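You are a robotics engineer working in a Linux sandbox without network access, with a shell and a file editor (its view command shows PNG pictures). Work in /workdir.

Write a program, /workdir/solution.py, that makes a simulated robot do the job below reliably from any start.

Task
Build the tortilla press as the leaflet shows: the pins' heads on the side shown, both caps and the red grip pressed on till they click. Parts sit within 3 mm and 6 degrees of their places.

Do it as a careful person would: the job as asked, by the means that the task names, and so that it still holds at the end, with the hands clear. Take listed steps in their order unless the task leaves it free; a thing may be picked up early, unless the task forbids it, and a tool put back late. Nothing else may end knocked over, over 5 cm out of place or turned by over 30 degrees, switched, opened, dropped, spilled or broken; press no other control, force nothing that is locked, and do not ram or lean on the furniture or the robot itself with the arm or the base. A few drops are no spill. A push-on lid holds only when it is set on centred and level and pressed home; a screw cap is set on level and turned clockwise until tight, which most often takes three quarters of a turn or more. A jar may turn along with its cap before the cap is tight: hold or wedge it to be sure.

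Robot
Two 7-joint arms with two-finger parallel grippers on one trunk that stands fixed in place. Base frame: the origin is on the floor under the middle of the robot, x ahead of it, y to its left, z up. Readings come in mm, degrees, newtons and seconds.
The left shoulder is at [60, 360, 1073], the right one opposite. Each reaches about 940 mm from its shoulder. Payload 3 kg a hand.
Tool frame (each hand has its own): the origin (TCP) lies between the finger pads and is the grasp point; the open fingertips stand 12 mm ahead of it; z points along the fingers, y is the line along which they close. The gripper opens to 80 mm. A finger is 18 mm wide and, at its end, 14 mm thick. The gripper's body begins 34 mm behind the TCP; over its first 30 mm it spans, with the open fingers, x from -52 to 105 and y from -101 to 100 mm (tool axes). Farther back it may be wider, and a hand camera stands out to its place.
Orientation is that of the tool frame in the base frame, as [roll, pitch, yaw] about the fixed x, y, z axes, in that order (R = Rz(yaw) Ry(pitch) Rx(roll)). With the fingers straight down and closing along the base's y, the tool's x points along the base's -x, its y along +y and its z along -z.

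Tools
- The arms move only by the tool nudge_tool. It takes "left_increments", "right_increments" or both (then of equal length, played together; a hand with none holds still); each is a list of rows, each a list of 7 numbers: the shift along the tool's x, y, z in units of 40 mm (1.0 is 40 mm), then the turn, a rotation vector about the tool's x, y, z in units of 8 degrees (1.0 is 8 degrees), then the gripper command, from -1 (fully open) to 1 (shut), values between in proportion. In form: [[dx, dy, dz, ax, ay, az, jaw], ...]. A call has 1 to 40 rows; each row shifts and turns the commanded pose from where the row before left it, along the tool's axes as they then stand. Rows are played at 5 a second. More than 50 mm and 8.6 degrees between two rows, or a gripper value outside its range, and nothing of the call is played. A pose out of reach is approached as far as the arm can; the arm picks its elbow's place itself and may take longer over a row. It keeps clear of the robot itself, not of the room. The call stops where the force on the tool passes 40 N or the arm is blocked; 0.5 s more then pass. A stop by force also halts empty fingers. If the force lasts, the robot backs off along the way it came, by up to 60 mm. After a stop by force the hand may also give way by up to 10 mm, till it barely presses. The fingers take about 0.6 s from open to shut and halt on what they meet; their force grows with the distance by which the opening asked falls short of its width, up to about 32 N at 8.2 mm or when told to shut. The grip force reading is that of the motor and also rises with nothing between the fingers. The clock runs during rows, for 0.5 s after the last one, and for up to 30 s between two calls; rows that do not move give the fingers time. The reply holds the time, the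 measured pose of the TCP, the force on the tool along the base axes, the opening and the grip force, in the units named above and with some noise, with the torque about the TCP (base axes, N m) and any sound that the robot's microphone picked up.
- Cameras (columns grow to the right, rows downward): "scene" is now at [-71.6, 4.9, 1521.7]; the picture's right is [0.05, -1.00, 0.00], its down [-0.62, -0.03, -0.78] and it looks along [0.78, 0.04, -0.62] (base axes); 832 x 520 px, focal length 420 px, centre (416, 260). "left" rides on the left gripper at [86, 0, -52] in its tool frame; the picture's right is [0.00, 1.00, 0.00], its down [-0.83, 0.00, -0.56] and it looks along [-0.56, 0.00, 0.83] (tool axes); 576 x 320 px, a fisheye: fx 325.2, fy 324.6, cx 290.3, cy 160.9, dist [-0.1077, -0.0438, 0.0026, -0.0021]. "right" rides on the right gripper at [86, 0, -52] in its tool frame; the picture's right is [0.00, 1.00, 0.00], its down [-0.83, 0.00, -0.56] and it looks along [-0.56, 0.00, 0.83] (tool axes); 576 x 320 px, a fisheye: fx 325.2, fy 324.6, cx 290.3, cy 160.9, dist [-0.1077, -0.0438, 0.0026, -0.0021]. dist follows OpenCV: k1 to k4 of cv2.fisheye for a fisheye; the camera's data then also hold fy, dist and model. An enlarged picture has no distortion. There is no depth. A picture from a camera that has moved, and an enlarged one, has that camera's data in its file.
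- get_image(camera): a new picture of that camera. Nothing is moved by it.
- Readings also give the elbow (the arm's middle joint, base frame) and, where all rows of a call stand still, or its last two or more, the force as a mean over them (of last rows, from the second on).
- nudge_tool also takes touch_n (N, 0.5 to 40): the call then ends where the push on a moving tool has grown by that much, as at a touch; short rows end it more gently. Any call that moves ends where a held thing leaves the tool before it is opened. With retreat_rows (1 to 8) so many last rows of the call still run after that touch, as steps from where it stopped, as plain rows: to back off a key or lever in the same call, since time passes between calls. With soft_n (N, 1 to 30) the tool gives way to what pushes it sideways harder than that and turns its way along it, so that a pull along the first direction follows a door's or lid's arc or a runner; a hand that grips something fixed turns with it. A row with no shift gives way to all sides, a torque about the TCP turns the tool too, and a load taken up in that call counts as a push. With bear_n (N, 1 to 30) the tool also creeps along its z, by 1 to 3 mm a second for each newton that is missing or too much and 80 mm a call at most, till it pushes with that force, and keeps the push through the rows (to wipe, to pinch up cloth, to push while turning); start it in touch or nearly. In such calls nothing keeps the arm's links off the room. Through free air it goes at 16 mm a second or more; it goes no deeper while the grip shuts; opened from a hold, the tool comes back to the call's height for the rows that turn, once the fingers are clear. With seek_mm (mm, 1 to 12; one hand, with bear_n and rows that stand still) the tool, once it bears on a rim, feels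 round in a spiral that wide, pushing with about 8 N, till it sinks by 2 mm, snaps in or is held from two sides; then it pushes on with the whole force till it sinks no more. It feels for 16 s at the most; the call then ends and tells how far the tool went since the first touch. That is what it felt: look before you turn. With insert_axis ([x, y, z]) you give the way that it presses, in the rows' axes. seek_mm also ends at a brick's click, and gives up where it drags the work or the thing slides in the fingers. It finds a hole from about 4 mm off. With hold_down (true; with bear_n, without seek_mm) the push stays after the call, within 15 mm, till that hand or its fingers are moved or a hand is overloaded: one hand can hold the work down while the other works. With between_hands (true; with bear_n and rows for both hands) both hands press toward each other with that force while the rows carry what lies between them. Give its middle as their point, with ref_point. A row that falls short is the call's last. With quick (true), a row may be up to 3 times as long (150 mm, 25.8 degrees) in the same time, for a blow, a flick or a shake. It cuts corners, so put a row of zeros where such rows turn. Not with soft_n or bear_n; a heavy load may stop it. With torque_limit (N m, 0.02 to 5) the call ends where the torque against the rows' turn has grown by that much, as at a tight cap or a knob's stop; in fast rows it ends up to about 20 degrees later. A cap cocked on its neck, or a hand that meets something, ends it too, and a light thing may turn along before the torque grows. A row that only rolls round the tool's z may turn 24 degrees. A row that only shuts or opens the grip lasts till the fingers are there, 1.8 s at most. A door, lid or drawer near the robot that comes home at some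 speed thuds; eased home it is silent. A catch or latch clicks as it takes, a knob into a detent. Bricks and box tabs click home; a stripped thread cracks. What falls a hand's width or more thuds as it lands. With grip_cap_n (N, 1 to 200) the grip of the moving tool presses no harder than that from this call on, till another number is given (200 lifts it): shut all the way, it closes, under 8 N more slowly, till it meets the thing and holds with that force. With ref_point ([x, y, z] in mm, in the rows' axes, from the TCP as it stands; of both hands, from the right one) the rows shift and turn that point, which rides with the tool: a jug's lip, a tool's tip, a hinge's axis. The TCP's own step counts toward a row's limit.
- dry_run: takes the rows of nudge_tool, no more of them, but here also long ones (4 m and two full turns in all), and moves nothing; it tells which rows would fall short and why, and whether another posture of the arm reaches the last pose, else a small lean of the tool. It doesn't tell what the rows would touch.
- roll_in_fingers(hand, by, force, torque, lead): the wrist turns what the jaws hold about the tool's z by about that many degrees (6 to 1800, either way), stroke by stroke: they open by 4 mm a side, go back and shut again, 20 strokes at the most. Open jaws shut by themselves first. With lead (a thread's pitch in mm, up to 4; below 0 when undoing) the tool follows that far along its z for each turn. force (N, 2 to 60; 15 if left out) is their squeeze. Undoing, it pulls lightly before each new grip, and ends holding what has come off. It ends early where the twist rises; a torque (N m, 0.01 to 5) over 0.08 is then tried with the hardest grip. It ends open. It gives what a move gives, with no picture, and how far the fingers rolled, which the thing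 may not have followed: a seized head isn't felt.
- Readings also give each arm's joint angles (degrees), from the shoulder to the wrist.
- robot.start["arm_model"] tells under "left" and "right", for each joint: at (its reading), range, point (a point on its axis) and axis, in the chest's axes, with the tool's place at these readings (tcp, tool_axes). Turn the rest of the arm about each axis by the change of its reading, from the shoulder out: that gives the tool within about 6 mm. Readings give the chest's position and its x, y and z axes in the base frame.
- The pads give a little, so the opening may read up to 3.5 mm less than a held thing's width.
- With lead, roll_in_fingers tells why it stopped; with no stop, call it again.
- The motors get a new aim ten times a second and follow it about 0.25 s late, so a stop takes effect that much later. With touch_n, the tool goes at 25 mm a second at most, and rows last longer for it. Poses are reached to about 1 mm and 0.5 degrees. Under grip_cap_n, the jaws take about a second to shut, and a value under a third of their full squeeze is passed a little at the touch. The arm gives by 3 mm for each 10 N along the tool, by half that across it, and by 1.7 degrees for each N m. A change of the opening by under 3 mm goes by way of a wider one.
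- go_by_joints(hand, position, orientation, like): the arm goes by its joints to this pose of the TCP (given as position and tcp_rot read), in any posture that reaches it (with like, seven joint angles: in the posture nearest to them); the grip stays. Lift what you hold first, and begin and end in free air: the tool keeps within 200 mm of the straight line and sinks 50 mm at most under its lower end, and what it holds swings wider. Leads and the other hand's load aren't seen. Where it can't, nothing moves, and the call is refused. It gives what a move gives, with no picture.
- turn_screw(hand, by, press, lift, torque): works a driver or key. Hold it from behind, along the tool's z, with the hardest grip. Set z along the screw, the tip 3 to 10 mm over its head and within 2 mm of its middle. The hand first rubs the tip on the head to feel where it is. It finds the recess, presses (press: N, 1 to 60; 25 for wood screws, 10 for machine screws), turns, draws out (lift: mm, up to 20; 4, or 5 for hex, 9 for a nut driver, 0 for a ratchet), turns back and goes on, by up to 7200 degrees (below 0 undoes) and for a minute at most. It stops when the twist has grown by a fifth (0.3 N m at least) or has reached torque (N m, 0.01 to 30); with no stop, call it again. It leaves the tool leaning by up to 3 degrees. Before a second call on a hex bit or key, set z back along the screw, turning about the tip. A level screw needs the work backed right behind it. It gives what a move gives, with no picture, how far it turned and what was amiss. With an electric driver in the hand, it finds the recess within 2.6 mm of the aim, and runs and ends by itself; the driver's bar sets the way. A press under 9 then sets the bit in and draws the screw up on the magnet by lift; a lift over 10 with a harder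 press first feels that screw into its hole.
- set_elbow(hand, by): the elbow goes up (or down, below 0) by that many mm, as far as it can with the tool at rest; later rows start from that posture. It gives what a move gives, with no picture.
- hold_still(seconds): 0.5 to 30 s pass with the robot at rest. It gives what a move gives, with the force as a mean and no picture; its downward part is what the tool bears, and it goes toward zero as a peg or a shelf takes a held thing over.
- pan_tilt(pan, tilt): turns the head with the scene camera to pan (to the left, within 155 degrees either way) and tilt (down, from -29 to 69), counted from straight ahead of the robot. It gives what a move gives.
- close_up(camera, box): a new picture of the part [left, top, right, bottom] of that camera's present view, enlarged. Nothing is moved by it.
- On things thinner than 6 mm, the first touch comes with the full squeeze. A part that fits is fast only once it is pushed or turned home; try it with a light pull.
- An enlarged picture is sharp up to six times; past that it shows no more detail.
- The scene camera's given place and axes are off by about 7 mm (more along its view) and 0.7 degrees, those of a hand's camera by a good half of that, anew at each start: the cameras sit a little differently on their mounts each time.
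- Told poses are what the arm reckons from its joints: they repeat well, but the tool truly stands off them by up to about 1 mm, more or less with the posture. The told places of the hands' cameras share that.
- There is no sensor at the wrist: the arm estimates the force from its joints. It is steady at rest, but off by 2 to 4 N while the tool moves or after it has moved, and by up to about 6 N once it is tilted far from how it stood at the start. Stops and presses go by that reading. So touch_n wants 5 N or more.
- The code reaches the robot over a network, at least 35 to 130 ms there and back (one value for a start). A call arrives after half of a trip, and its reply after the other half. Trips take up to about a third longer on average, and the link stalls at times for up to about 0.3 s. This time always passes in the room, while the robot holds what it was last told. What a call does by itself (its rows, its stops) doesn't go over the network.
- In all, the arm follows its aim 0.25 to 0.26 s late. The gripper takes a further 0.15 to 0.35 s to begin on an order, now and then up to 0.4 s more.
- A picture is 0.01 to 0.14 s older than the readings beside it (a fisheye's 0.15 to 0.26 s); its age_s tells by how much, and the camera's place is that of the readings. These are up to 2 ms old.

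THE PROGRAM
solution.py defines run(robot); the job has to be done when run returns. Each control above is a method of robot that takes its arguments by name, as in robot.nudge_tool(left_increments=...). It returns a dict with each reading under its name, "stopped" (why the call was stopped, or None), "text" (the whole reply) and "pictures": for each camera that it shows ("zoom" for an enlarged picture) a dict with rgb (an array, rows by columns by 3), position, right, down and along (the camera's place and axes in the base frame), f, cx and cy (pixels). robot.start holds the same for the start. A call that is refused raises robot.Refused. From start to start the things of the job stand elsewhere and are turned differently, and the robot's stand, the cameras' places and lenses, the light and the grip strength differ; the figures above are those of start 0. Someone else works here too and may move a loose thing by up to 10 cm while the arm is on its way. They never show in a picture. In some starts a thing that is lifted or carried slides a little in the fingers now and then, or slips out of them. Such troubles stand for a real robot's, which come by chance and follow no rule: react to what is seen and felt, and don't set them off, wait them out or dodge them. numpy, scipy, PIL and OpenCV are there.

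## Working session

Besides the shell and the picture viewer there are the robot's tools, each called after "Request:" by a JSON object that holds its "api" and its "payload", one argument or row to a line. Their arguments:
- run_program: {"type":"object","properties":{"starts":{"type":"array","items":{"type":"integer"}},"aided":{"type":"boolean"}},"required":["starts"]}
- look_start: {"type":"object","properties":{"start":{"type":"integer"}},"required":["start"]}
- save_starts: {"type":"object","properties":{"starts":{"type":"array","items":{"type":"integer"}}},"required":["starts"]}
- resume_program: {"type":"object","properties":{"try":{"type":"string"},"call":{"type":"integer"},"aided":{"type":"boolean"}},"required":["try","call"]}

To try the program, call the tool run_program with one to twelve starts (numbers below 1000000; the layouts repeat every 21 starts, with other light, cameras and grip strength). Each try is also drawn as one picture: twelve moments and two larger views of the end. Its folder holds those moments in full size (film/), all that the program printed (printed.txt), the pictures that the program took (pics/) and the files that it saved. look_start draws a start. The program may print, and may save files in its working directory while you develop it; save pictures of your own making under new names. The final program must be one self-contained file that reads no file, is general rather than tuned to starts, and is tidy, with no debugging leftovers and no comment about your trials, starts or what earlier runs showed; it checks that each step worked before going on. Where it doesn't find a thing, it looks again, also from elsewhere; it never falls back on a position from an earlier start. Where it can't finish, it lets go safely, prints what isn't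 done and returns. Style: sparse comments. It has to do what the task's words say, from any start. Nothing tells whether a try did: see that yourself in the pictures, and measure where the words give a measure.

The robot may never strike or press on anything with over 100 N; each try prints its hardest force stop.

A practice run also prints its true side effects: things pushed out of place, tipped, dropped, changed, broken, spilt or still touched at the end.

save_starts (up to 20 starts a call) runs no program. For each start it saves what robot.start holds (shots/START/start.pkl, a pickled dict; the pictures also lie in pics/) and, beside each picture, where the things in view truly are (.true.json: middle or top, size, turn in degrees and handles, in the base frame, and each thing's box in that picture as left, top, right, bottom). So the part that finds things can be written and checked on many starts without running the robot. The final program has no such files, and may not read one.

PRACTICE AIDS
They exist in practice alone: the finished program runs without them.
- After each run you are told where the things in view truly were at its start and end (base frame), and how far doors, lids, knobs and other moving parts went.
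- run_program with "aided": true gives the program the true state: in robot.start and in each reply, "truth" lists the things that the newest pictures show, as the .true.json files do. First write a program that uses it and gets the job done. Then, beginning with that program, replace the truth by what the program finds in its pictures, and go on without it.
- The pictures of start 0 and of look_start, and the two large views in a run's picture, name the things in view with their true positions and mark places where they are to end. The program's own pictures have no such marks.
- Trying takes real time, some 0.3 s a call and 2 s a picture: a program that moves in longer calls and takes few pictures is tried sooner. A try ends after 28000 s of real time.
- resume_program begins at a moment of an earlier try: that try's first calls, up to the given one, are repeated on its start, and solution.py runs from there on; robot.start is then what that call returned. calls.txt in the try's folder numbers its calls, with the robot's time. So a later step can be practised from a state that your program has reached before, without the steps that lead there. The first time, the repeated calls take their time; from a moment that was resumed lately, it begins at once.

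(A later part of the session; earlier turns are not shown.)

```bash
cd /workdir; for d in runs/055*; do echo $d; grep "DRAG\|SETB\|in base\|touch_n" $d/printed.txt | sed 's/the force on the tool changed.*/TOUCH/; s/  */ /g' | cut -c1-150; done
```

```text
runs/055_start123
[22 45s] nudge 12 {'touch_n': 8} r [701. -10.5 980.1] F[0.5 0.2 1.4] w80.0 
[24 49s] DRAG 34 [700.8 -10.7 979.9] [ 0.4 -0.4 1.1] 66.0
[25 50s] DRAG 0 [680.4 -12.4 981.4] lag [-1.2 1.2 3.9] [-0. -0.2 0.1] F [ 2.8 -1.1 -6.8] M [-0.14, 0.32, -0.15] 66.0 
[26 52s] DRAG 4 [658.1 -11.8 986.4] lag [ 1.2 -0.8 -1.1] [-0. -0.2 -0. ] F [ 1.6 -0.8 -9.6] M [-0.04, 0.59, 0.23] 66.0 
[27 53s] DRAG 8 [640. -14. 986.1] lag [-0.7 0. -0.8] [ 0. 0.5 -0.2] F [ 4.5 -0.8 -7.6] M [0.41, 0.25, 0.1] 66.0 
[28 54s] DRAG 12 [620.2 -15.1 985.3] lag [-0.8 -0.2 0. ] [-0.1 0.1 0.2] F [ 4.7 0.4 -6.5] M [0.18, 0.1, -0.28] 66.0 
[29 56s] DRAG 16 [598.8 -17.1 984.8] lag [0.6 0.4 0.5] [-0.1 0.1 0.1] F [ 1. 0.9 -5. ] M [-0.39, -0.11, -0.22] 66.0 
[30 58s] DRAG 20 [579.1 -17.8 985. ] lag [ 0.4 -0.2 0.3] [-0. -0.2 0.4] F [ 4.8 -0.9 -7.4] M [0.54, -0.1, -0.32] 66.0 
[31 59s] DRAG 24 [560. -19.5 987.9] lag [-0.4 0.1 -2.6] [-0. -0.6 -0.3] F [ 4.4 1. -7.4] M [0.23, 0.45, -0.31] 66.0 
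[32 60s] DRAG 28 [539.1 -20.7 985.8] lag [ 0.7 -0. -0.5] [-0.1 0.5 0.2] F [ 3.8 0.5 -5.9] M [0.34, 0.22, -0.34] 66.0 
[33 61s] DRAG 32 [535.5 -21.2 981.8] lag [-0.7 0.1 -1.5] [0. 0.9 0.2] F [ 4. -1.3 -2.9] M [0.32, -0.29, -0.6] 66.0 
[53 97s] nudge 11 {'touch_n': 8} l [642.8 271.5 949.5] F[ 2.4 1.7 -0.3] w48.0 
[61 112s] in base [ 0.7 0.6 95.3] r[ 0.1 0. -0.3] err [-0.4 -0.5 1.1] yaw 0 tilt 0 | base err [0.2 0.2 2.3] yaw 1 tilt 0
[63 123s] nudge 40 {'touch_n': 8} l [ 634.5 -21.2 1009.3] F[ 1.9 0.6 -5.9] w32.0 
[64 128s] nudge 21 {'touch_n': 8} l [634. -21.1 982.4] F[ 2.1 0.7 -5.6] w32.0 stopped in row 21 (left hand): TOUCH
[72 143s] nudge 12 {'touch_n': 8} l [534. -21.1 980.3] F[ 1.8 0.8 -0.3] w80.0 
[74 146s] DRAG 11 [534. -20.8 980.4] [1.9 0.8 0.1] 66.0
[75 147s] DRAG 0 [532.4 -5.8 980.4] lag [2. 3.7 4.3] [-0. -0.1 2.1] F [ 0. -5.8 -8.3] M [-0.14, -0.19, -1.55] 66.0 
[76 149s] DRAG 4 [534.7 17.7 984.6] lag [-0. -1.2 0.1] [-0.2 -0.3 0.1] F [ 3. -4.5 -10.1] M [0.0, 0.09, -1.2] 66.2 
[77 150s] DRAG 8 [534.3 25.2 981.3] lag [ 0.5 0.6 -1.6] [ 0.1 0.2 -0.4] F [-0.3 -5.6 -7.7] M [0.2, -0.09, -1.1] 66.5 
runs/055_start134
[25 39s] nudge 11 {'touch_n': 8} l [693.7 288.3 949.3] F[ 0. -0.9 2. ] w48.1 
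[32 52s] in base [ 1.2 0.9 94. ] r[ 0.2 -0.2 -0.3] err [-0.4 0.4 0.4] yaw 0 tilt 0 | base err [-0. -0.2 2. ] yaw -1 tilt 0
[36 65s] nudge 40 {'touch_n': 8} l [ 776.6 21.5 1012.1] F[-0.5 0.6 -2.5] w32.1 
[37 69s] nudge 20 {'touch_n': 8} l [776.2 22. 984.3] F[-0.1 -0.2 -4.9] w32.1 
[45 84s] nudge 12 {'touch_n': 8} l [662.5 40.9 997.7] F[ 0.2 -1.7 2.9] w79.9 
[47 87s] DRAG 19 [662.2 40.4 997.8] [ 1.6 -4.5 2.6] 65.9
[48 89s] DRAG 0 [646.8 52.7 998. ] lag [-0.1 -0.4 4.4] [0. 0.2 1.1] F [ 6.2 -6.6 -8.5] M [0.1, -0.05, -0.31] 65.9 
[49 90s] DRAG 4 [ 630.6 64.8 1000.7] lag [ 0.8 -0.2 1.7] [-0.1 -0.3 0.3] F [ 3.1 -2.7 -10.7] M [-0.07, -0.24, -0.5] 65.9 
[50 92s] DRAG 8 [ 615.9 76.4 1003.4] lag [ 0.2 0.4 -1. ] [-0.1 -0.2 -0.4] F [ 3.8 -3.5 -12.3] M [0.17, 0.2, -0.36] 65.9 
[51 93s] DRAG 12 [ 600.8 88.3 1002.4] lag [0.1 0.7 0. ] [-0. 0.5 0.2] F [ 5.6 -4.9 -11.2] M [-0.05, -0.06, -0.51] 65.9 
[52 94s] DRAG 16 [591.9 94.2 999.9] lag [ 1.3 0.9 -2.5] [ 0.2 0.6 -0.2] F [-1.2 -2.3 -6.5] M [-0.16, -0.48, -0.27] 65.9 
[64 115s] nudge 13 {'touch_n': 8} l [592.4 93.9 998.5] F[ 1.1 -1.2 1.3] w78.0 
[66 119s] DRAG 71 [592. 94.4 998.3] [ 0.6 -1.3 0.6] 56.2
[67 121s] DRAG 0 [596. 109.9 998.7] lag [-0.7 -1.9 1.5] [ 0. 0.1 -1.2] F [ 3.1 0.6 -5.2] M [-0.15, -0.58, 1.35] 56.7 
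[68 122s] DRAG 4 [601.4 121.3 998.9] lag [-0.8 -0.2 1.3] [ 0. 0. -0.1] F [ 1.7 1.2 -7.9] M [0.81, -0.12, 1.28] 56.7 
[69 124s] DRAG 8 [607.9 132.9 998.9] lag [-0.3 0.4 1.3] [ 0.4 -0.4 0.2] F [ 3. 1.5 -8.4] M [-0.19, -0.49, 1.34] 56.4 
[70 125s] DRAG 12 [ 616.5 144. 1000.4] lag [-0.4 0.6 -0.2] [-0.2 0.2 -0.4] F [ 2.5 3.1 -8.4] M [-0.35, -0.51, 1.54] 56.4 
[71 126s] DRAG 16 [ 626.5 153.6 1001.5] lag [-0.5 1.1 -1.3] [0. 0. 0.3] F [ 2.6 -1.7 -7.2] M [-0.04, -0.2, 1.3] 56.7 
[72 128s] DRAG 20 [ 637.3 162.6 1002.3] lag [ 0.1 1. -2.1] [ 0. 0.1 -0.3] F [ 1.7 -0.3 -3.3] M [-0.38, -0.22, 1.28] 56.7 
[73 129s] DRAG 24 [ 649.9 169.6 1002. ] lag [-0. 1.4 -1.8] [-0. -0.1 0.2] F [ 0.5 -1.5 3. ] M [-0.28, -0.1, 1.61] 57.0 
[74 131s] DRAG 28 [ 663.6 175.8 1001.3] lag [-0.4 0.8 -1.1] [-0.1 0.3 -0.1] F [-0.2 -3.5 2.7] M [0.3, -0.52, 1.33] 57.5 
[75 132s] DRAG 32 [ 677.6 180.3 1000.3] lag [-0.3 0. -0.1] [ 0.1 -0.3 -0.4] F [-0.5 -0.6 4.1] M [-0.41, -0.03, 1.73] 57.5 
[76 134s] DRAG 36 [691.9 180.8 999.4] lag [-0.2 1.2 0.8] [0.1 0.1 0.1] F [-1.4 -1.1 1.5] M [0.2, -0.5, 1.85] 57.8 
[77 135s] DRAG 40 [705.9 180.7 998.7] lag [0.3 1.1 1.5] [ 0.1 -0.1 -0. ] F [-0.7 -1.6 2.4] M [-0.37, 0.1, 1.36] 57.5 
[78 136s] DRAG 44 [721.1 179.3 998.9] lag [-0.6 0.2 1.3] [-0.2 -0.2 0.3] F [ 2.6 -2.1 -2.3] M [-0.46, 0.07, 1.27] 57.0 
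[79 138s] DRAG 48 [733.2 174.2 998.7] lag [1.2 1.1 1.5] [ 0.1 -0.1 0.2] F [ 1.3 -1.7 -4.8] M [-0.15, -0.52, 1.47] 57.0 
[80 139s] DRAG 52 [747.4 167.6 999.1] lag [0.2 1.6 1.1] [-0. 0.1 0.3] F [ 3.5 -4.4 -8.3] M [-0.18, 0.26, 1.37] 57.0 
[81 141s] DRAG 56 [760.3 161.2 999.1] lag [-0.5 0.2 1.1] [-0. 0.1 0.5] F [ 0.3 -3. -10.8] M [-0.13, -0.87, 1.17] 56.4 
[82 142s] DRAG 60 [ 770.1 151.1 1000.7] lag [ 0.7 0.9 -0.5] [-0.1 0.4 -0.3] F [ 2.7 -3.2 -9.6] M [-0.29, -0.22, 1.17] 56.4 
[83 144s] DRAG 64 [780.5 141. 999.7] lag [-0.1 0.1 0.5] [ 0.1 0.1 -0. ] F [ 0.1 -3.2 -11.6] M [-0.34, -1.07, 0.98] 56.4 
[84 145s] DRAG 68 [784.9 135.6 999. ] lag [-0.3 -0.4 -1.3] [0.2 0.1 0.5] F [ 4.1 -2.3 -8.3] M [-0.15, -0.08, 1.05] 56.2 
[95 166s] nudge 13 {'touch_n': 8} l [603.9 22.3 980.2] F[-0.3 -1.7 0.6] w79.9 
[97 169s] DRAG 17 [603.9 22.2 980.6] [ 0.3 -1.4 1.2] 65.9
[98 170s] DRAG 0 [596.1 35.8 980.9] lag [ 0.4 -0.5 2.2] [-0. 0.3 -1.7] F [-1.9 -2.3 -4.9] M [0.28, -0.37, 1.16] 66.2 
[99 172s] DRAG 4 [591. 52.4 981.4] lag [-1.1 -2.3 1.7] [ 0.2 -0.3 -0.3] F [-0.1 2.8 -8. ] M [0.05, -0.35, 1.2] 67.0 
[100 173s] DRAG 8 [585.9 65.7 982.7] lag [-0.6 -0.1 0.4] [0.2 0.1 0.3] F [ 2.2 2.8 -10.1] M [-0.23, 0.02, 1.17] 67.5 
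[101 174s] DRAG 12 [583.6 81.5 982.7] lag [-0.8 -0.2 0.4] [ 0.1 0. -0.4] F [ 1.5 0.9 -9.6] M [-0.25, -0.01, 0.93] 67.8 
[102 175s] DRAG 16 [583.3 81.7 982.2] lag [-0.5 -0.4 -4.1] [-0.1 -0.1 -0.2] F [ 2. 4.5 -2. ] M [-0.33, 0.07, 1.11] 67.8 
runs/055_start15
[25 44s] nudge 11 {'touch_n': 8} l [646.3 261.8 950. ] F[-0.9 -0.1 1.5] w48.1 
[32 56s] in base [-0.7 -0.2 94.5] r[-0.2 0.2 -0.4] err [-0.1 -0.4 1.2] yaw 0 tilt 0 | base err [-0.8 -0.1 2. ] yaw -0 tilt 0
[36 68s] nudge 40 {'touch_n': 8} l [ 741.9 20.9 1026.4] F[-1.1 -0.6 -3.1] w32.0 stopped in row 34 (left hand): TOUCH
[41 72s] in base [ 0.5 0.3 94.4] r[ 0.2 -0.2 0. ] err [-0.2 0. 1. ] yaw -0 tilt 0 | base err [-0.8 -0.1 2. ] yaw -0 tilt 0
[43 83s] nudge 40 {'touch_n': 8} l [ 741.6 21.6 1012.6] F[ 0.4 0.3 -3. ] w32.0 stopped in row 40 (left hand): TOUCH
[44 88s] nudge 24 {'touch_n': 11} l [742.2 20.6 982.7] F[-1.5 -0.4 0.5] w32.0 
[52 104s] nudge 13 {'touch_n': 8} l [646. 13.4 979.7] F[-0.3 -0.6 1.3] w80.1 
[54 107s] DRAG 25 [646. 13. 979.8] [-0.7 -0.2 1.2] 66.0
[55 108s] DRAG 0 [641.7 14.9 980.2] lag [-16.1 6.4 4.5] [ 0.3 -0.5 -0.4] F [-4.8 2.4 0.8] M [0.09, -0.15, -0.14] 66.0 stopped in row 3 (left hand): th
[57 112s] SETBACK the base met something
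[73 136s] nudge 13 {'touch_n': 8} l [641.8 16.2 980. ] F[ 0. -0.2 1.4] w78.0 
[75 139s] DRAG 24 [641.7 16.1 980.1] [-0.2 0.2 1.2] 66.0
[76 141s] DRAG 0 [622.6 25. 980.1] lag [-1.7 -0.5 3.6] [-0. 0.1 0.6] F [ 6.5 -2.3 0.5] M [0.25, 0.24, -0.13] 66.0 
[77 142s] DRAG 4 [601.2 32.8 981.4] lag [1.1 0.2 2.3] [-0.1 -0.3 0. ] F [ 4. -1.7 -4.6] M [0.31, 0.01, -0.44] 66.0 
[78 144s] DRAG 8 [583.5 41. 987.6] lag [ 0.3 0.5 -3.9] [-0.1 -0. -0.3] F [ 4.5 -1.4 -11.6] M [0.01, 0.32, -0.36] 66.0 
[79 145s] DRAG 12 [565.8 50.1 984.9] lag [-0.6 -0.1 -1.2] [0.1 0.5 0.1] F [ 5.1 -1.6 -10.3] M [0.24, -0.23, -0.52] 66.0 
[80 147s] DRAG 16 [546.5 58.3 983.5] lag [0.2 0.2 0.2] [ 0. -0.3 0. ] F [ 5.1 -1.2 -9.1] M [0.18, 0.1, -0.58] 66.0 
[81 148s] DRAG 20 [532.3 64.7 981.4] lag [ 0.5 0.2 -2.7] [0. 0.5 0. ] F [ 3.1 -1.9 -1.7] M [1.0, 0.12, -0.01] 66.0 
runs/055_start16
[22 51s] nudge 13 {'touch_n': 8} r [732.3 -33.9 979.9] F[ 0.3 -1.3 0.3] w80.1 
[24 55s] DRAG 41 [732.2 -34. 979.9] [-0.3 -0.8 -0.1] 66.1
[25 56s] DRAG 0 [713. -34.5 980.4] lag [-0.3 1.2 4.2] [ 0. -0.2 -0.2] F [ 3.1 -0.4 -6.4] M [0.34, -0.15, -0.12] 66.1 
[26 58s] DRAG 4 [693.1 -32.7 984.7] lag [-0.2 -0.3 -0.1] [ 0.1 -0.2 0.3] F [ 3.5 -3.5 -4.5] M [0.51, 0.26, -0.34] 66.1 
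[27 59s] DRAG 8 [673.8 -32.3 985.8] lag [-0.6 -0.4 -1.2] [-0. 0.4 -0.1] F [ 4.8 -0.7 -7.4] M [0.09, 0.26, 0.09] 66.1 
[28 61s] DRAG 12 [652.7 -32.4 987.2] lag [ 0.7 0.1 -2.6] [ 0. -0.3 -0.3] F [ 3.9 0. -7.9] M [-0.02, 0.23, -0.04] 66.1 
[29 62s] DRAG 16 [634.4 -32.1 984.7] lag [-0.8 0.1 -0.1] [-0. 0.3 -0. ] F [ 1.9 -1.4 -5.4] M [0.19, -0.01, 0.03] 66.1 
[30 64s] DRAG 20 [613.5 -31. 983.8] lag [ 0.4 -0.7 0.8] [0. 0. 0.1] F [ 2.7 -2.9 -7.3] M [0.13, 0.06, -0.23] 66.1 
[31 65s] DRAG 24 [595. -31.3 985.4] lag [-0.9 -0. -0.8] [ 0.1 0. -0.2] F [ 3.8 -0.9 -7.6] M [-0.16, -0.01, 0.29] 66.1 
[32 66s] DRAG 28 [573.6 -31.7 984.9] lag [ 0.7 0.7 -0.3] [-0. 0.2 0.1] F [ 5.2 -1. -7.6] M [0.44, 0.11, -0.07] 66.1 
[33 68s] DRAG 32 [554.9 -30.5 985.6] lag [-0.3 -0.2 -1. ] [-0. 0.1 0.1] F [ 1.7 -1.3 -3.8] M [-0.37, -0.17, -0.19] 66.1 
[34 69s] DRAG 36 [536.8 -30.3 985.9] lag [-2. -0. -1.3] [ 0.1 0. -0.2] F [ 6.3 -2.9 -3.2] M [0.4, -0.2, 0.13] 66.1 
[35 70s] DRAG 40 [536.7 -30.3 985.9] lag [-1.9 -0. -6.3] [-0. 0.1 -0.2] F [ 9.3 -4.2 9.2] M [-0.01, 0.15, 0.13] 66.1 
[53 100s] nudge 11 {'touch_n': 8} l [620.3 295.5 949.7] F[-1.2 -1.1 0.7] w47.9 
[60 112s] in base [-0.8 0.1 94. ] r[ 0.2 -0.1 -0.1] err [-0.7 -0. 0.1] yaw -0 tilt 0 | base err [-0.1 0.1 1.7] yaw 0 tilt 0
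[64 124s] nudge 40 {'touch_n': 8} l [ 637.7 -30.1 1009.3] F[ 0. -0.7 -5.4] w31.8 
[65 129s] nudge 21 {'touch_n': 8} l [637.3 -30.1 982.8] F[-0.9 -0.2 -4.9] w31.8 stopped in row 21 (left hand): TOUCH
```

```bash
cd /workdir && ls && cat dev.cfg && wc -l src/*.py && diff -r src src_v11 | head -150
```

```text
a1.py
a2.py
a3.py
a4.py
a5.py
build.py
cache
cal.py
chk.py
ck.py
d1.py
dbg.py
dev.cfg
dev.py
dr.py
e1.py
e2.py
e3.py
ed.py
fake.py
fc.py
fc2.py
fk.out
fk.sh
fl1.py
fl2.py
h1.py
hook.py
hook_drop.py
hook_stress.py
ik1.py
ik2.py
ik3.py
k1.py
lf.py
lg.sh
lib0.py
m1.pkl
m1.py
m2.pkl
m2.py
m3.pkl
m3.py
meas.py
mk.sh
mont.py
ms.py
o1.txt
o2.txt
odds.cfg
ph.py
ph2.py
ph3.py
ph4.py
ph5.py
pics
pl.py
pn.py
prof.py
runs
sheet.py
shots
sol_clean_041.py
sol_clean_051.py
sol_keep.py
solution.py
src
src_v1
src_v10
src_v11
src_v2
src_v3
src_v4
src_v5
src_v6
src_v7
src_v8
src_v9
st.py
start0
sv.py
t051.txt
t052.txt
t1.py
t2.py
t3.py
t4.py
tile.py
vf.py
w1.py
zs.py


   305 src/a_shapes.py
   207 src/b_vision.py
   288 src/c_room.py
   274 src/d_arm.py
   428 src/e_plan.py
   686 src/f_job.py
  2188 total
diff -r src/f_job.py src_v11/f_job.py
56,58c56
<         from_afar = self.base.pose[2, 3]
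<         self.pinpoint_base()
<         room.top = (from_afar + self.base.pose[2, 3]) / 2
---
>         room.top = self.base.pose[2, 3]
117,124d114
<     def pinpoint_base(self):
<         """Measures the bare base from close by, where a hand's camera is truest; the plate will hide it later."""
<         arm, base = self.left, self.base
<         if (goal := self.plan.viewpoint(arm, apply(base.pose, Z * 32), 170)) is not None:
<             self.park(self.right)
<             self.travel(arm, goal)
<             self.refit(self.body.shoot(arm, apply(base.pose, base.shape.corners)), base, (4, 4, 2, 0.1, 0.1, 0.4), 5)
< 
434,435d423
<             if seat == 'plate' and -36 < (arm.pose - tool)[:3, 3] @ inward < enough:
<                 self.body.feel(arm, shifted(tool, inward * depth), 11, 1.5)  # It rubs between the posts.
575d562
<         self.pinpoint_base()
580c567
<         self.slide_in(arm, seat, *{'pin': (-2.5, -7), 'plate': (1.5, -6)}.get(arm.load.kind, (1.5, -2.5)))
---
>         self.slide_in(arm, seat, *((-2.5, -7) if arm.load.kind == 'pin' else (1.5, -2.5)))
```

```bash
cd /workdir && grep -n "def slide_base" -A70 src/*.py | cut -d- -f2- | cut -c1-150 | head -120; cat build.py mk.sh chk.py
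```

```text
src/f_job.py:256:    def slide_base(self, yaw, wanted_y):
257-        """Drags the base to the front of the counter and turns it to a yaw; tells whether there was a way."""
258-        body, base = self.body, self.base
259-        for _ in range(6):
260-            paths = list(itertools.islice(self.plan.slides(yaw, np.clip(base.pose[1, 3], wanted_y, wanted_y + 35)), 3))
261-            if paths and apart(paths[0][-1], base.pose)[0] < 18 and abs(wrap(yaw - yaw_of(base.pose))) < 7:
262-                break
263-            drags = [(self.plan.drag(body.arms, path), len(path)) for path in paths]
264-            if not any(drag[3] for drag, _ in drags):
265-                return False
266-            arm, hold, opening, path = next((drag for drag, whole in drags if len(drag[3]) > min(whole - 1, 12)),
267-                                            max((drag for drag, _ in drags), key=lambda drag: len(drag[3])))
268-            self.park(body.other(arm))
269-            arm.asked = 80
270-            self.travel(arm, backed(base.pose @ hold, 75), base.pose @ hold)
271-            self.inspect(arm, base, 10)
272-            body.trim(arm, backed(base.pose @ hold, 50), 1)
273-            if body.feel(arm, base.pose @ hold, 8):
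274-                raise Setback('the fingers met something on their way to the base')
275-            body.shut(arm, opening)
276-            if arm.opening < 26:
277-                raise Setback('the fingers did not close on the base')
278-            # The hand takes a part of the weight, so that the base slides without jerks.
279-            raised = [shifted(T @ hold, Z * (2.5 if opening else 5)) for T in path]
280-            stopped = body.play({arm: raised + [path[-1] @ hold]}, 2)
281-            T = arm.pose @ inv(hold)
282-            base.pose = level(*T[:2, 3], base.pose[2, 3], yaw_of(T))
283-            self.let_go(arm)
284-            if stopped and 'left the tool' not in stopped:
285-                raise Setback('the base met something')
286-            self.locate(base, arm=arm)
287-        return True
288-
289-
290-# ---------------------------------------------------------------- the job
291-
292-class Builder(Worker):
293-    def __init__(self, robot):
294-        super().__init__(robot)
295-        self.fitted, self.rest_drawn = {}, False
296-
297-    def fetch(self, arms, seat):
298-        """Gets a part for a seat into one of these hands."""
299-        kind = seat.split()[-1]
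300-        parts = [t for t in self.room.known(*self.fitted.values()) if t.kind == kind] or [self.look_about(kind)]
301-        parts.sort(key=lambda t: not self.way_out(t).any())
302-        if kind == 'lever' or self.room.is_propped(parts[0], parts[0].pose):
303-            self.locate(parts[0])
304-        remedies = [lambda: self.locate(parts[0])]
305-        remedies += [lambda: self.draw_out(options), lambda: self.make_room(parts[0])] * 2
306-        for _ in range(9):
307-            options = [(arm, thing, self.plan.good_for(arm, thing, seat)) for thing in parts for arm in arms]
308-            for option in options:
309-                if self.plan.grasp(*option) and self.pick(*option):
310-                    return option[0]
311-            if not self.bring_nearer(options):
312-                if not remedies:
313-                    break
314-                remedies.pop(0)()
315-        raise Setback(f'there is no way to bring the {kind} to its place')
316-
317-    def bring_nearer(self, options):
318-        """Moves a part to where a hand gets a usable grasp on it; tells whether there was a way to try."""
319-        for giver, (taker, thing, usable) in itertools.product((self.right, self.left), options):
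320-            if (place := self.plan.relay(giver, taker, thing, usable)) is not None:
321-                if self.pick(giver, thing,
322-                             lambda g: self.plan.setting_down(giver, thing, g.held, g.width, place) is not None):
323-                    self.put_down(giver, place)
324-                return True
325-        return False
326-
import glob,sys
s=''.join(open(f).read() for f in sorted(glob.glob('/workdir/src/[a-h]_*.py')))
for extra in sys.argv[1:]: s+='\n\n'+open(extra).read()
open('/workdir/solution.py','w').write(s)
compile(s,'solution.py','exec')
#!/bin/bash
python3 build.py dev.py; sed -i 's/in_a_row < 9:/in_a_row < 7:/' solution.py
import re,sys,numpy as np
NOM={'plate':[(-17.8,0,973)],'block':[(53.8,0,983)],'lever':[(-10.8,0,1009)],'grip':[(-152.3,0,1009)],'pin':[(-109.2,-2.7,977),(105.2,-2.7,1008)],'cap':[(-109.2,43.6,977),(105.2,43.6,1008)]}
for line in open(sys.argv[1]):
    name,rest=line.split(':',1)
    it=[(m[0].split()[-1],np.array(eval(m[1])),float(m[2])) for m in re.findall(r'([a-z ]+) middle (\[.*?\]), turned (-?[\d.]+)',rest)]
    b=next(i for i in it if i[0]=='base')
    def errs(a,items):
        c,s=np.cos(np.radians(a)),np.sin(np.radians(a)); out=[]
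        for k,p,y in items:
            if k in NOM:
                d=p-b[1]; q=np.array([c*d[0]+s*d[1],-s*d[0]+c*d[1],p[2]])
                out.append((k,min(np.linalg.norm(q-n) for n in NOM[k]),(y-a+90)%180-90))
        return out
    a=min(b[2]+np.linspace(-.5,.5,21),key=lambda a:sum(e[1]**2 for e in errs(a,[i for i in it if i[0] in('pin','cap')])))
    E=errs(a,it)
    print(name,len(E),' '.join(f'{k} {e:.1f}'+(f'/{y:.0f}°' if k in('plate','block') else '') for k,e,y in E),'| max %.1f'%max(e for _,e,_ in E))
```

```bash
cd /workdir && cat src/f_job.py | sed -n 1,256p
```

```text
# ---------------------------------------------------------------- looking at parts and moving them about

class Worker:
    def __init__(self, robot):
        self.body, self.room = Body(robot), Room()
        self.plan, self.base = Planner(self.room), self.room.base
        self.left, self.right = self.body.arms
        self.ready = False

    def travel(self, arm, goal, then=None):
        first, joints, rest = self.plan.way(arm, goal, 22 if arm.load else 36, goal if then is None else then)
        if first:
            self.body.follow(arm, first)
        if joints is not None:
            self.body.swing_elbow(arm, joints)
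            if any(self.plan.link_gap(arm, posture) < 4 for posture in arm.track(arm.joints, rest)):
                raise Setback(f'the {arm.side} elbow has no room')
        self.body.follow(arm, rest or [goal])
        self.check_load(arm)

    def check_load(self, arm):
        if arm.load and arm.opening < 0.7 * arm.width - 2:
            thing, arm.load = arm.load, None
            thing.lose()
            raise Setback(f'the {thing.kind} has slipped out of the hand')

    def park(self, arm):
        goal = PARKING[arm.sign]
        if apart(arm.pose, goal)[0] > 20:
            self.travel(arm, goal)
        joints = arm.posture(goal)
        if norm(arm.elbow(joints) - arm.elbow(arm.joints)) > 90:
            self.body.swing_elbow(arm, joints)

    def first_look(self, attempt):
        body, room = self.body, self.room
        for thing in room.things:
            thing.local = None
        for arm in body.arms:
            arm.asked = 80
        body.play({arm: arm.leg(arm.pose, PARKING[arm.sign], 36) for arm in body.arms}, 1)
        pan, tilt = HEAD_POSES[attempt % len(HEAD_POSES)]
        body.call('pan_tilt', pan=pan, tilt=tilt)
        for arm in body.arms:
            body.calibrate(arm)
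        shot = body.panorama(750)
        room.find_counter(shot)
        for thing in (room.leaflet, self.base):
            if not room.find(shot, thing, 10):
                raise Setback(f'the {thing.kind} is not in view')
        seen = self.base.pose
        self.base.pose = level(*seen[:2, 3], room.top, yaw_of(seen))
        self.locate(self.base, slack=3)
        from_afar = self.base.pose[2, 3]
        self.pinpoint_base()
        room.top = (from_afar + self.base.pose[2, 3]) / 2
        body.scene_error = room.register(shot, frame(seen[:3, 3], self.base.pose[:3, :3]))
        shot.pose = shot.pose @ body.scene_error
        room.find_counter(shot)
        room.find(shot, room.leaflet, 2)
        room.survey(shot)
        self.ready = True

    def overview(self):
        for arm in self.body.arms:
            self.park(arm)
        self.room.survey(self.body.panorama(self.room.front + 230))

    def look_about(self, kind):
        """Looks along the counter with the hands' cameras for a part that the head does not see."""
        room = self.room
        thing = next(t for t in room.things if t.kind == kind and t.local is None)
        ys = np.arange(room.right + 110, 750, 190)
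        for y in [np.clip(thing.lost_at[1], ys[0], ys[-1]), *sorted(ys, key=lambda y: abs(y - thing.lost_at[1]))]:
            arm, middle = self.left if y > 50 else self.right, np.array([room.front + 170, y, room.top])
            if (goal := self.plan.viewpoint(arm, middle, 340)) is not None:
                self.park(self.body.other(arm))
                arm.asked = 80
                self.travel(arm, goal)
                if room.find(self.body.shoot(arm, middle + grid([-190, 190], [-170, 170], [0])), thing, 1, True):
                    return thing
        raise Setback(f'no {kind} is to be seen')

    def inspect(self, arm, thing, reach, slack=0.7):
        """Finds a loose thing near where it was, with the camera of a hand."""
        shot = self.body.shoot(arm, apply(thing.pose, thing.shape.corners + np.sign(thing.shape.corners) * reach))
        if reach < 8 or (thing is self.base and self.ready):
            T, merit = self.room.match(shot, thing, thing.pose, reach, reach, slack)
        else:
            T, merit = self.room.reconsider(shot, thing, reach, slack)
        if merit < 0.5:
            self.room.misses.append((thing.kind, thing.pose[:3, 3]))
            raise Setback(f'the {thing.kind} is not where it was')
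        if thing.shape.radius > 100:
            ends = apply(T, thing.shape.centre + np.outer([-0.85, 0.85], X * thing.shape.hi[0]))
            details = [self.body.shoot(arm, cube(end, 36), 260) for end in ends if arm.sees(end)]
            T = self.room.settle([shot] + details, thing, T, 1.5, slack)[0]
        thing.pose = T
        if thing in self.room.on_rest():
            self.room.rest.pose = self.room.rest_under(thing)
        return shot

    def locate(self, thing, reach=25, slack=0.7, arm=None):
        """Takes a hand's camera to a loose thing to find it more exactly."""
        arm = arm or (self.left if thing.pose[1, 3] > 0 else self.right)
        self.park(self.body.other(arm))
        goal = self.plan.viewpoint(arm, apply(thing.pose, thing.shape.centre) - (18, 0, 10), 260)
        if goal is None:
            self.room.misses += [(thing.kind, thing.pose[:3, 3])] * 2
            raise Setback(f'the {thing.kind} is out of reach')
        arm.asked = 80
        self.travel(arm, goal)
        return self.inspect(arm, thing, reach, slack)

    def pinpoint_base(self):
        """Measures the bare base from close by, where a hand's camera is truest; the plate will hide it later."""
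        arm, base = self.left, self.base
        if (goal := self.plan.viewpoint(arm, apply(base.pose, Z * 32), 170)) is not None:
            self.park(self.right)
            self.travel(arm, goal)
            self.refit(self.body.shoot(arm, apply(base.pose, base.shape.corners)), base, (4, 4, 2, 0.1, 0.1, 0.4), 5)

    def refit(self, shot, thing, sigmas, reach=2.5):
        """Adjusts the pose of a thing of the press in a picture that may show only a part of it."""
        T, support = fit([shot], thing.shape, thing.pose, sigmas, reach, self.base.pose[:3, :3],
                         cover=self.room.cover(thing))
        if support > 0.5:
            thing.pose = T
        return support > 0.5

    def way_out(self, thing):
        """The shift that frees a part: along its seat if it is in one, else up."""
        local = inv(self.base.pose) @ thing.pose
        for seat, (home, way, distance) in SEATS.items():
            offset = (home - local)[:3, 3]
            if seat.endswith(thing.kind) and norm(np.cross(offset, way)) < 5 and -12 < offset @ way < distance - 6:
                return self.base.pose[:3, :3] @ way * (offset @ way - distance)
        return np.zeros(3)

    def seize(self, arm, thing, usable):
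        """Closes a hand on a thing and gives the grasp; None if a closer look leaves no usable one."""
        body = self.body
        self.park(body.other(arm))
        arm.asked = 80
        grasp = self.plan.grasp(arm, thing, usable)
        for share, reach in ((1, 14), (0.4, 5)):
            if grasp:
                self.travel(arm, self.plan.within_reach(arm, backed(grasp.tool, grasp.back * share)), grasp.tool)
                before = thing.pose
                self.inspect(arm, thing, reach)
                same = max(apart(before, thing.pose)) < 2.5 and Grasp(thing.pose @ inv(grasp.held), thing, grasp.width)
                grasp = self.plan.grasp(arm, thing, usable) or same
        if not grasp:
            return None
        body.set_jaws(arm, grasp.opening)
        if apart(arm.pose, backed(grasp.tool, 26))[0] > 8:
            self.travel(arm, backed(grasp.tool, 26), grasp.tool)
        body.trim(arm, backed(grasp.tool, 26), 0.9)
        if body.feel(arm, grasp.tool, 8, 3):
            raise Setback(f'the fingers met something on their way to the {thing.kind}')
        body.trim(arm, grasp.tool, 0.9)
        body.shut(arm)
        if not grasp.width - 6 < arm.opening < grasp.width + 2.5:
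            raise Setback(f'the fingers did not close on the {thing.kind}')
        return grasp

    def take(self, arm, thing, usable):
        if grasp := self.seize(arm, thing, usable):
            thing.attach(arm)
            thing.local = shifted(thing.local, -Y * apply(thing.local, inv(grasp.held)[:3, 3])[1])
            arm.load, arm.width, thing.handled = thing, grasp.width, True
        return bool(grasp)

    def pick(self, arm, thing, usable):
        if taken := self.take(arm, thing, usable):
            self.lift(arm)
        return taken

    def lift(self, arm):
        out = self.way_out(arm.load)
        self.body.go(arm, shifted(arm.pose, out if out.any() else Z * 22), 6)
        self.check_load(arm)

    def let_go(self, arm, carrier=None, back=60):
        if thing := arm.load:
            thing.attach(carrier)
        arm.load = None
        self.body.set_jaws(arm, min(80, arm.opening + 12))
        self.body.go(arm, self.plan.within_reach(arm, backed(arm.pose, back)), 10)

    def put_down(self, arm, wanted=None):
        """Lays the held part in the place that is wanted, or else as near as can be."""
        thing = arm.load
        self.look_in_hand(arm, [self.body.shoot(arm, apply(thing.pose, thing.shape.corners * 1.3))])
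        places = [] if wanted is None else [wanted]
        places += itertools.islice(self.plan.places(thing, [*places, arm.pose][0][:3, 3], arm), 300)
        neat = ((self.plan.setting_down(arm, thing, thing.local, arm.width, place), place) for place in places)
        anyhow = ((self.plan.dropping(arm, place), None) for place in places[::8])
        tool, place = next((way for way in itertools.chain(neat, anyhow) if way[0] is not None), (None, None))
        if tool is None:
            raise Setback(f'there is no place to put the {thing.kind} down')
        self.travel(arm, shifted(tool, Z * 16))
        self.body.feel(arm, shifted(tool, -Z * 1.5), 6, 1.2)
        self.body.go(arm, shifted(arm.pose, Z * 0.8))
        self.check_load(arm)
        self.let_go(arm, back=40)
        thing.pose, thing.handled = place, place is None
        if place is None:
            raise Setback(f'the {thing.kind} could not be put down level')

    def free_hands(self):
        """Puts down what the hands hold and takes them away from the counter."""
        for arm in sorted(self.body.arms, key=lambda a: a.load is not None):
            with contextlib.suppress(Setback):
                self.check_load(arm)
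                if arm.load:
                    self.lift(arm)
                    self.put_down(arm)
            with contextlib.suppress(Setback):
                if arm.load:
                    self.body.feel(arm, shifted(arm.pose, Z * (self.room.top + 12 - arm.pose[2, 3])), 6, 2)
                if arm.load or arm.pose[2, 3] < self.room.top + 160:
                    self.let_go(arm)
            with contextlib.suppress(Setback):
                self.park(arm)

    def look_in_hand(self, arm, shots):
        """Finds how the part lies between the fingers; it may have slid or swung in them."""
        thing, axes, middle = arm.load, arm.pose[:3, :3], arm.pose[:3, 3]
        shape, cover = thing.shape, self.room.cover(thing)
        if shape.period and abs(thing.local[1, 0]) < 0.1:
            flat = turned(thing.local, swing(thing.local[:3, 0], thing.local[:3, 0] * (X + Z)), np.zeros(3))
            thing.local = shifted(flat, -Y * flat[1, 3])
        rolls = [thing.pose @ frame(R=rot(X * a)) for a in (spread(1, 1) * shape.period / 3 if shape.period else [0])]
        swings = spread(16, 1.5 if shape.radius > 100 else 4)
        guesses = [turned(T, axes[:, 1] * a, middle) for T in rolls for a in swings]
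        slides = grid(spread(9, 1.3), [0], spread(9, 1.3)) @ axes.T
        starts = [thing.pose] + [T for _, T in search(shots[0], shape, guesses, slides, 1.3, cover, 2)]
        play = (2, 0.4, 1.5, 1.5 if shape.period else 0.02, 1, 0.4)

        def best_fit(poses, bonus):
            found = [fit(shots, shape, T, play, 2, axes, pivot=middle, cover=cover) for T in poses]
            return max(found, key=lambda f: f[1] + bonus * (f is found[0]))

        T, support = best_fit(starts, 0.1)
        if support < 0.8 and thing.kind == 'pin':
            # The bright stripe along the shaft can pass for its edge.
            tips = apply(arm.pose, Z * 5)
            T, support = best_fit([turned(T, axes[:, 1] * a, tips) for a in (0, -3.5, 3.5, -7, 7)], 0.05)
        if support > 0.45:
            thing.pose = T
        return support > 0.45

    def slide_base(self, yaw, wanted_y):
```

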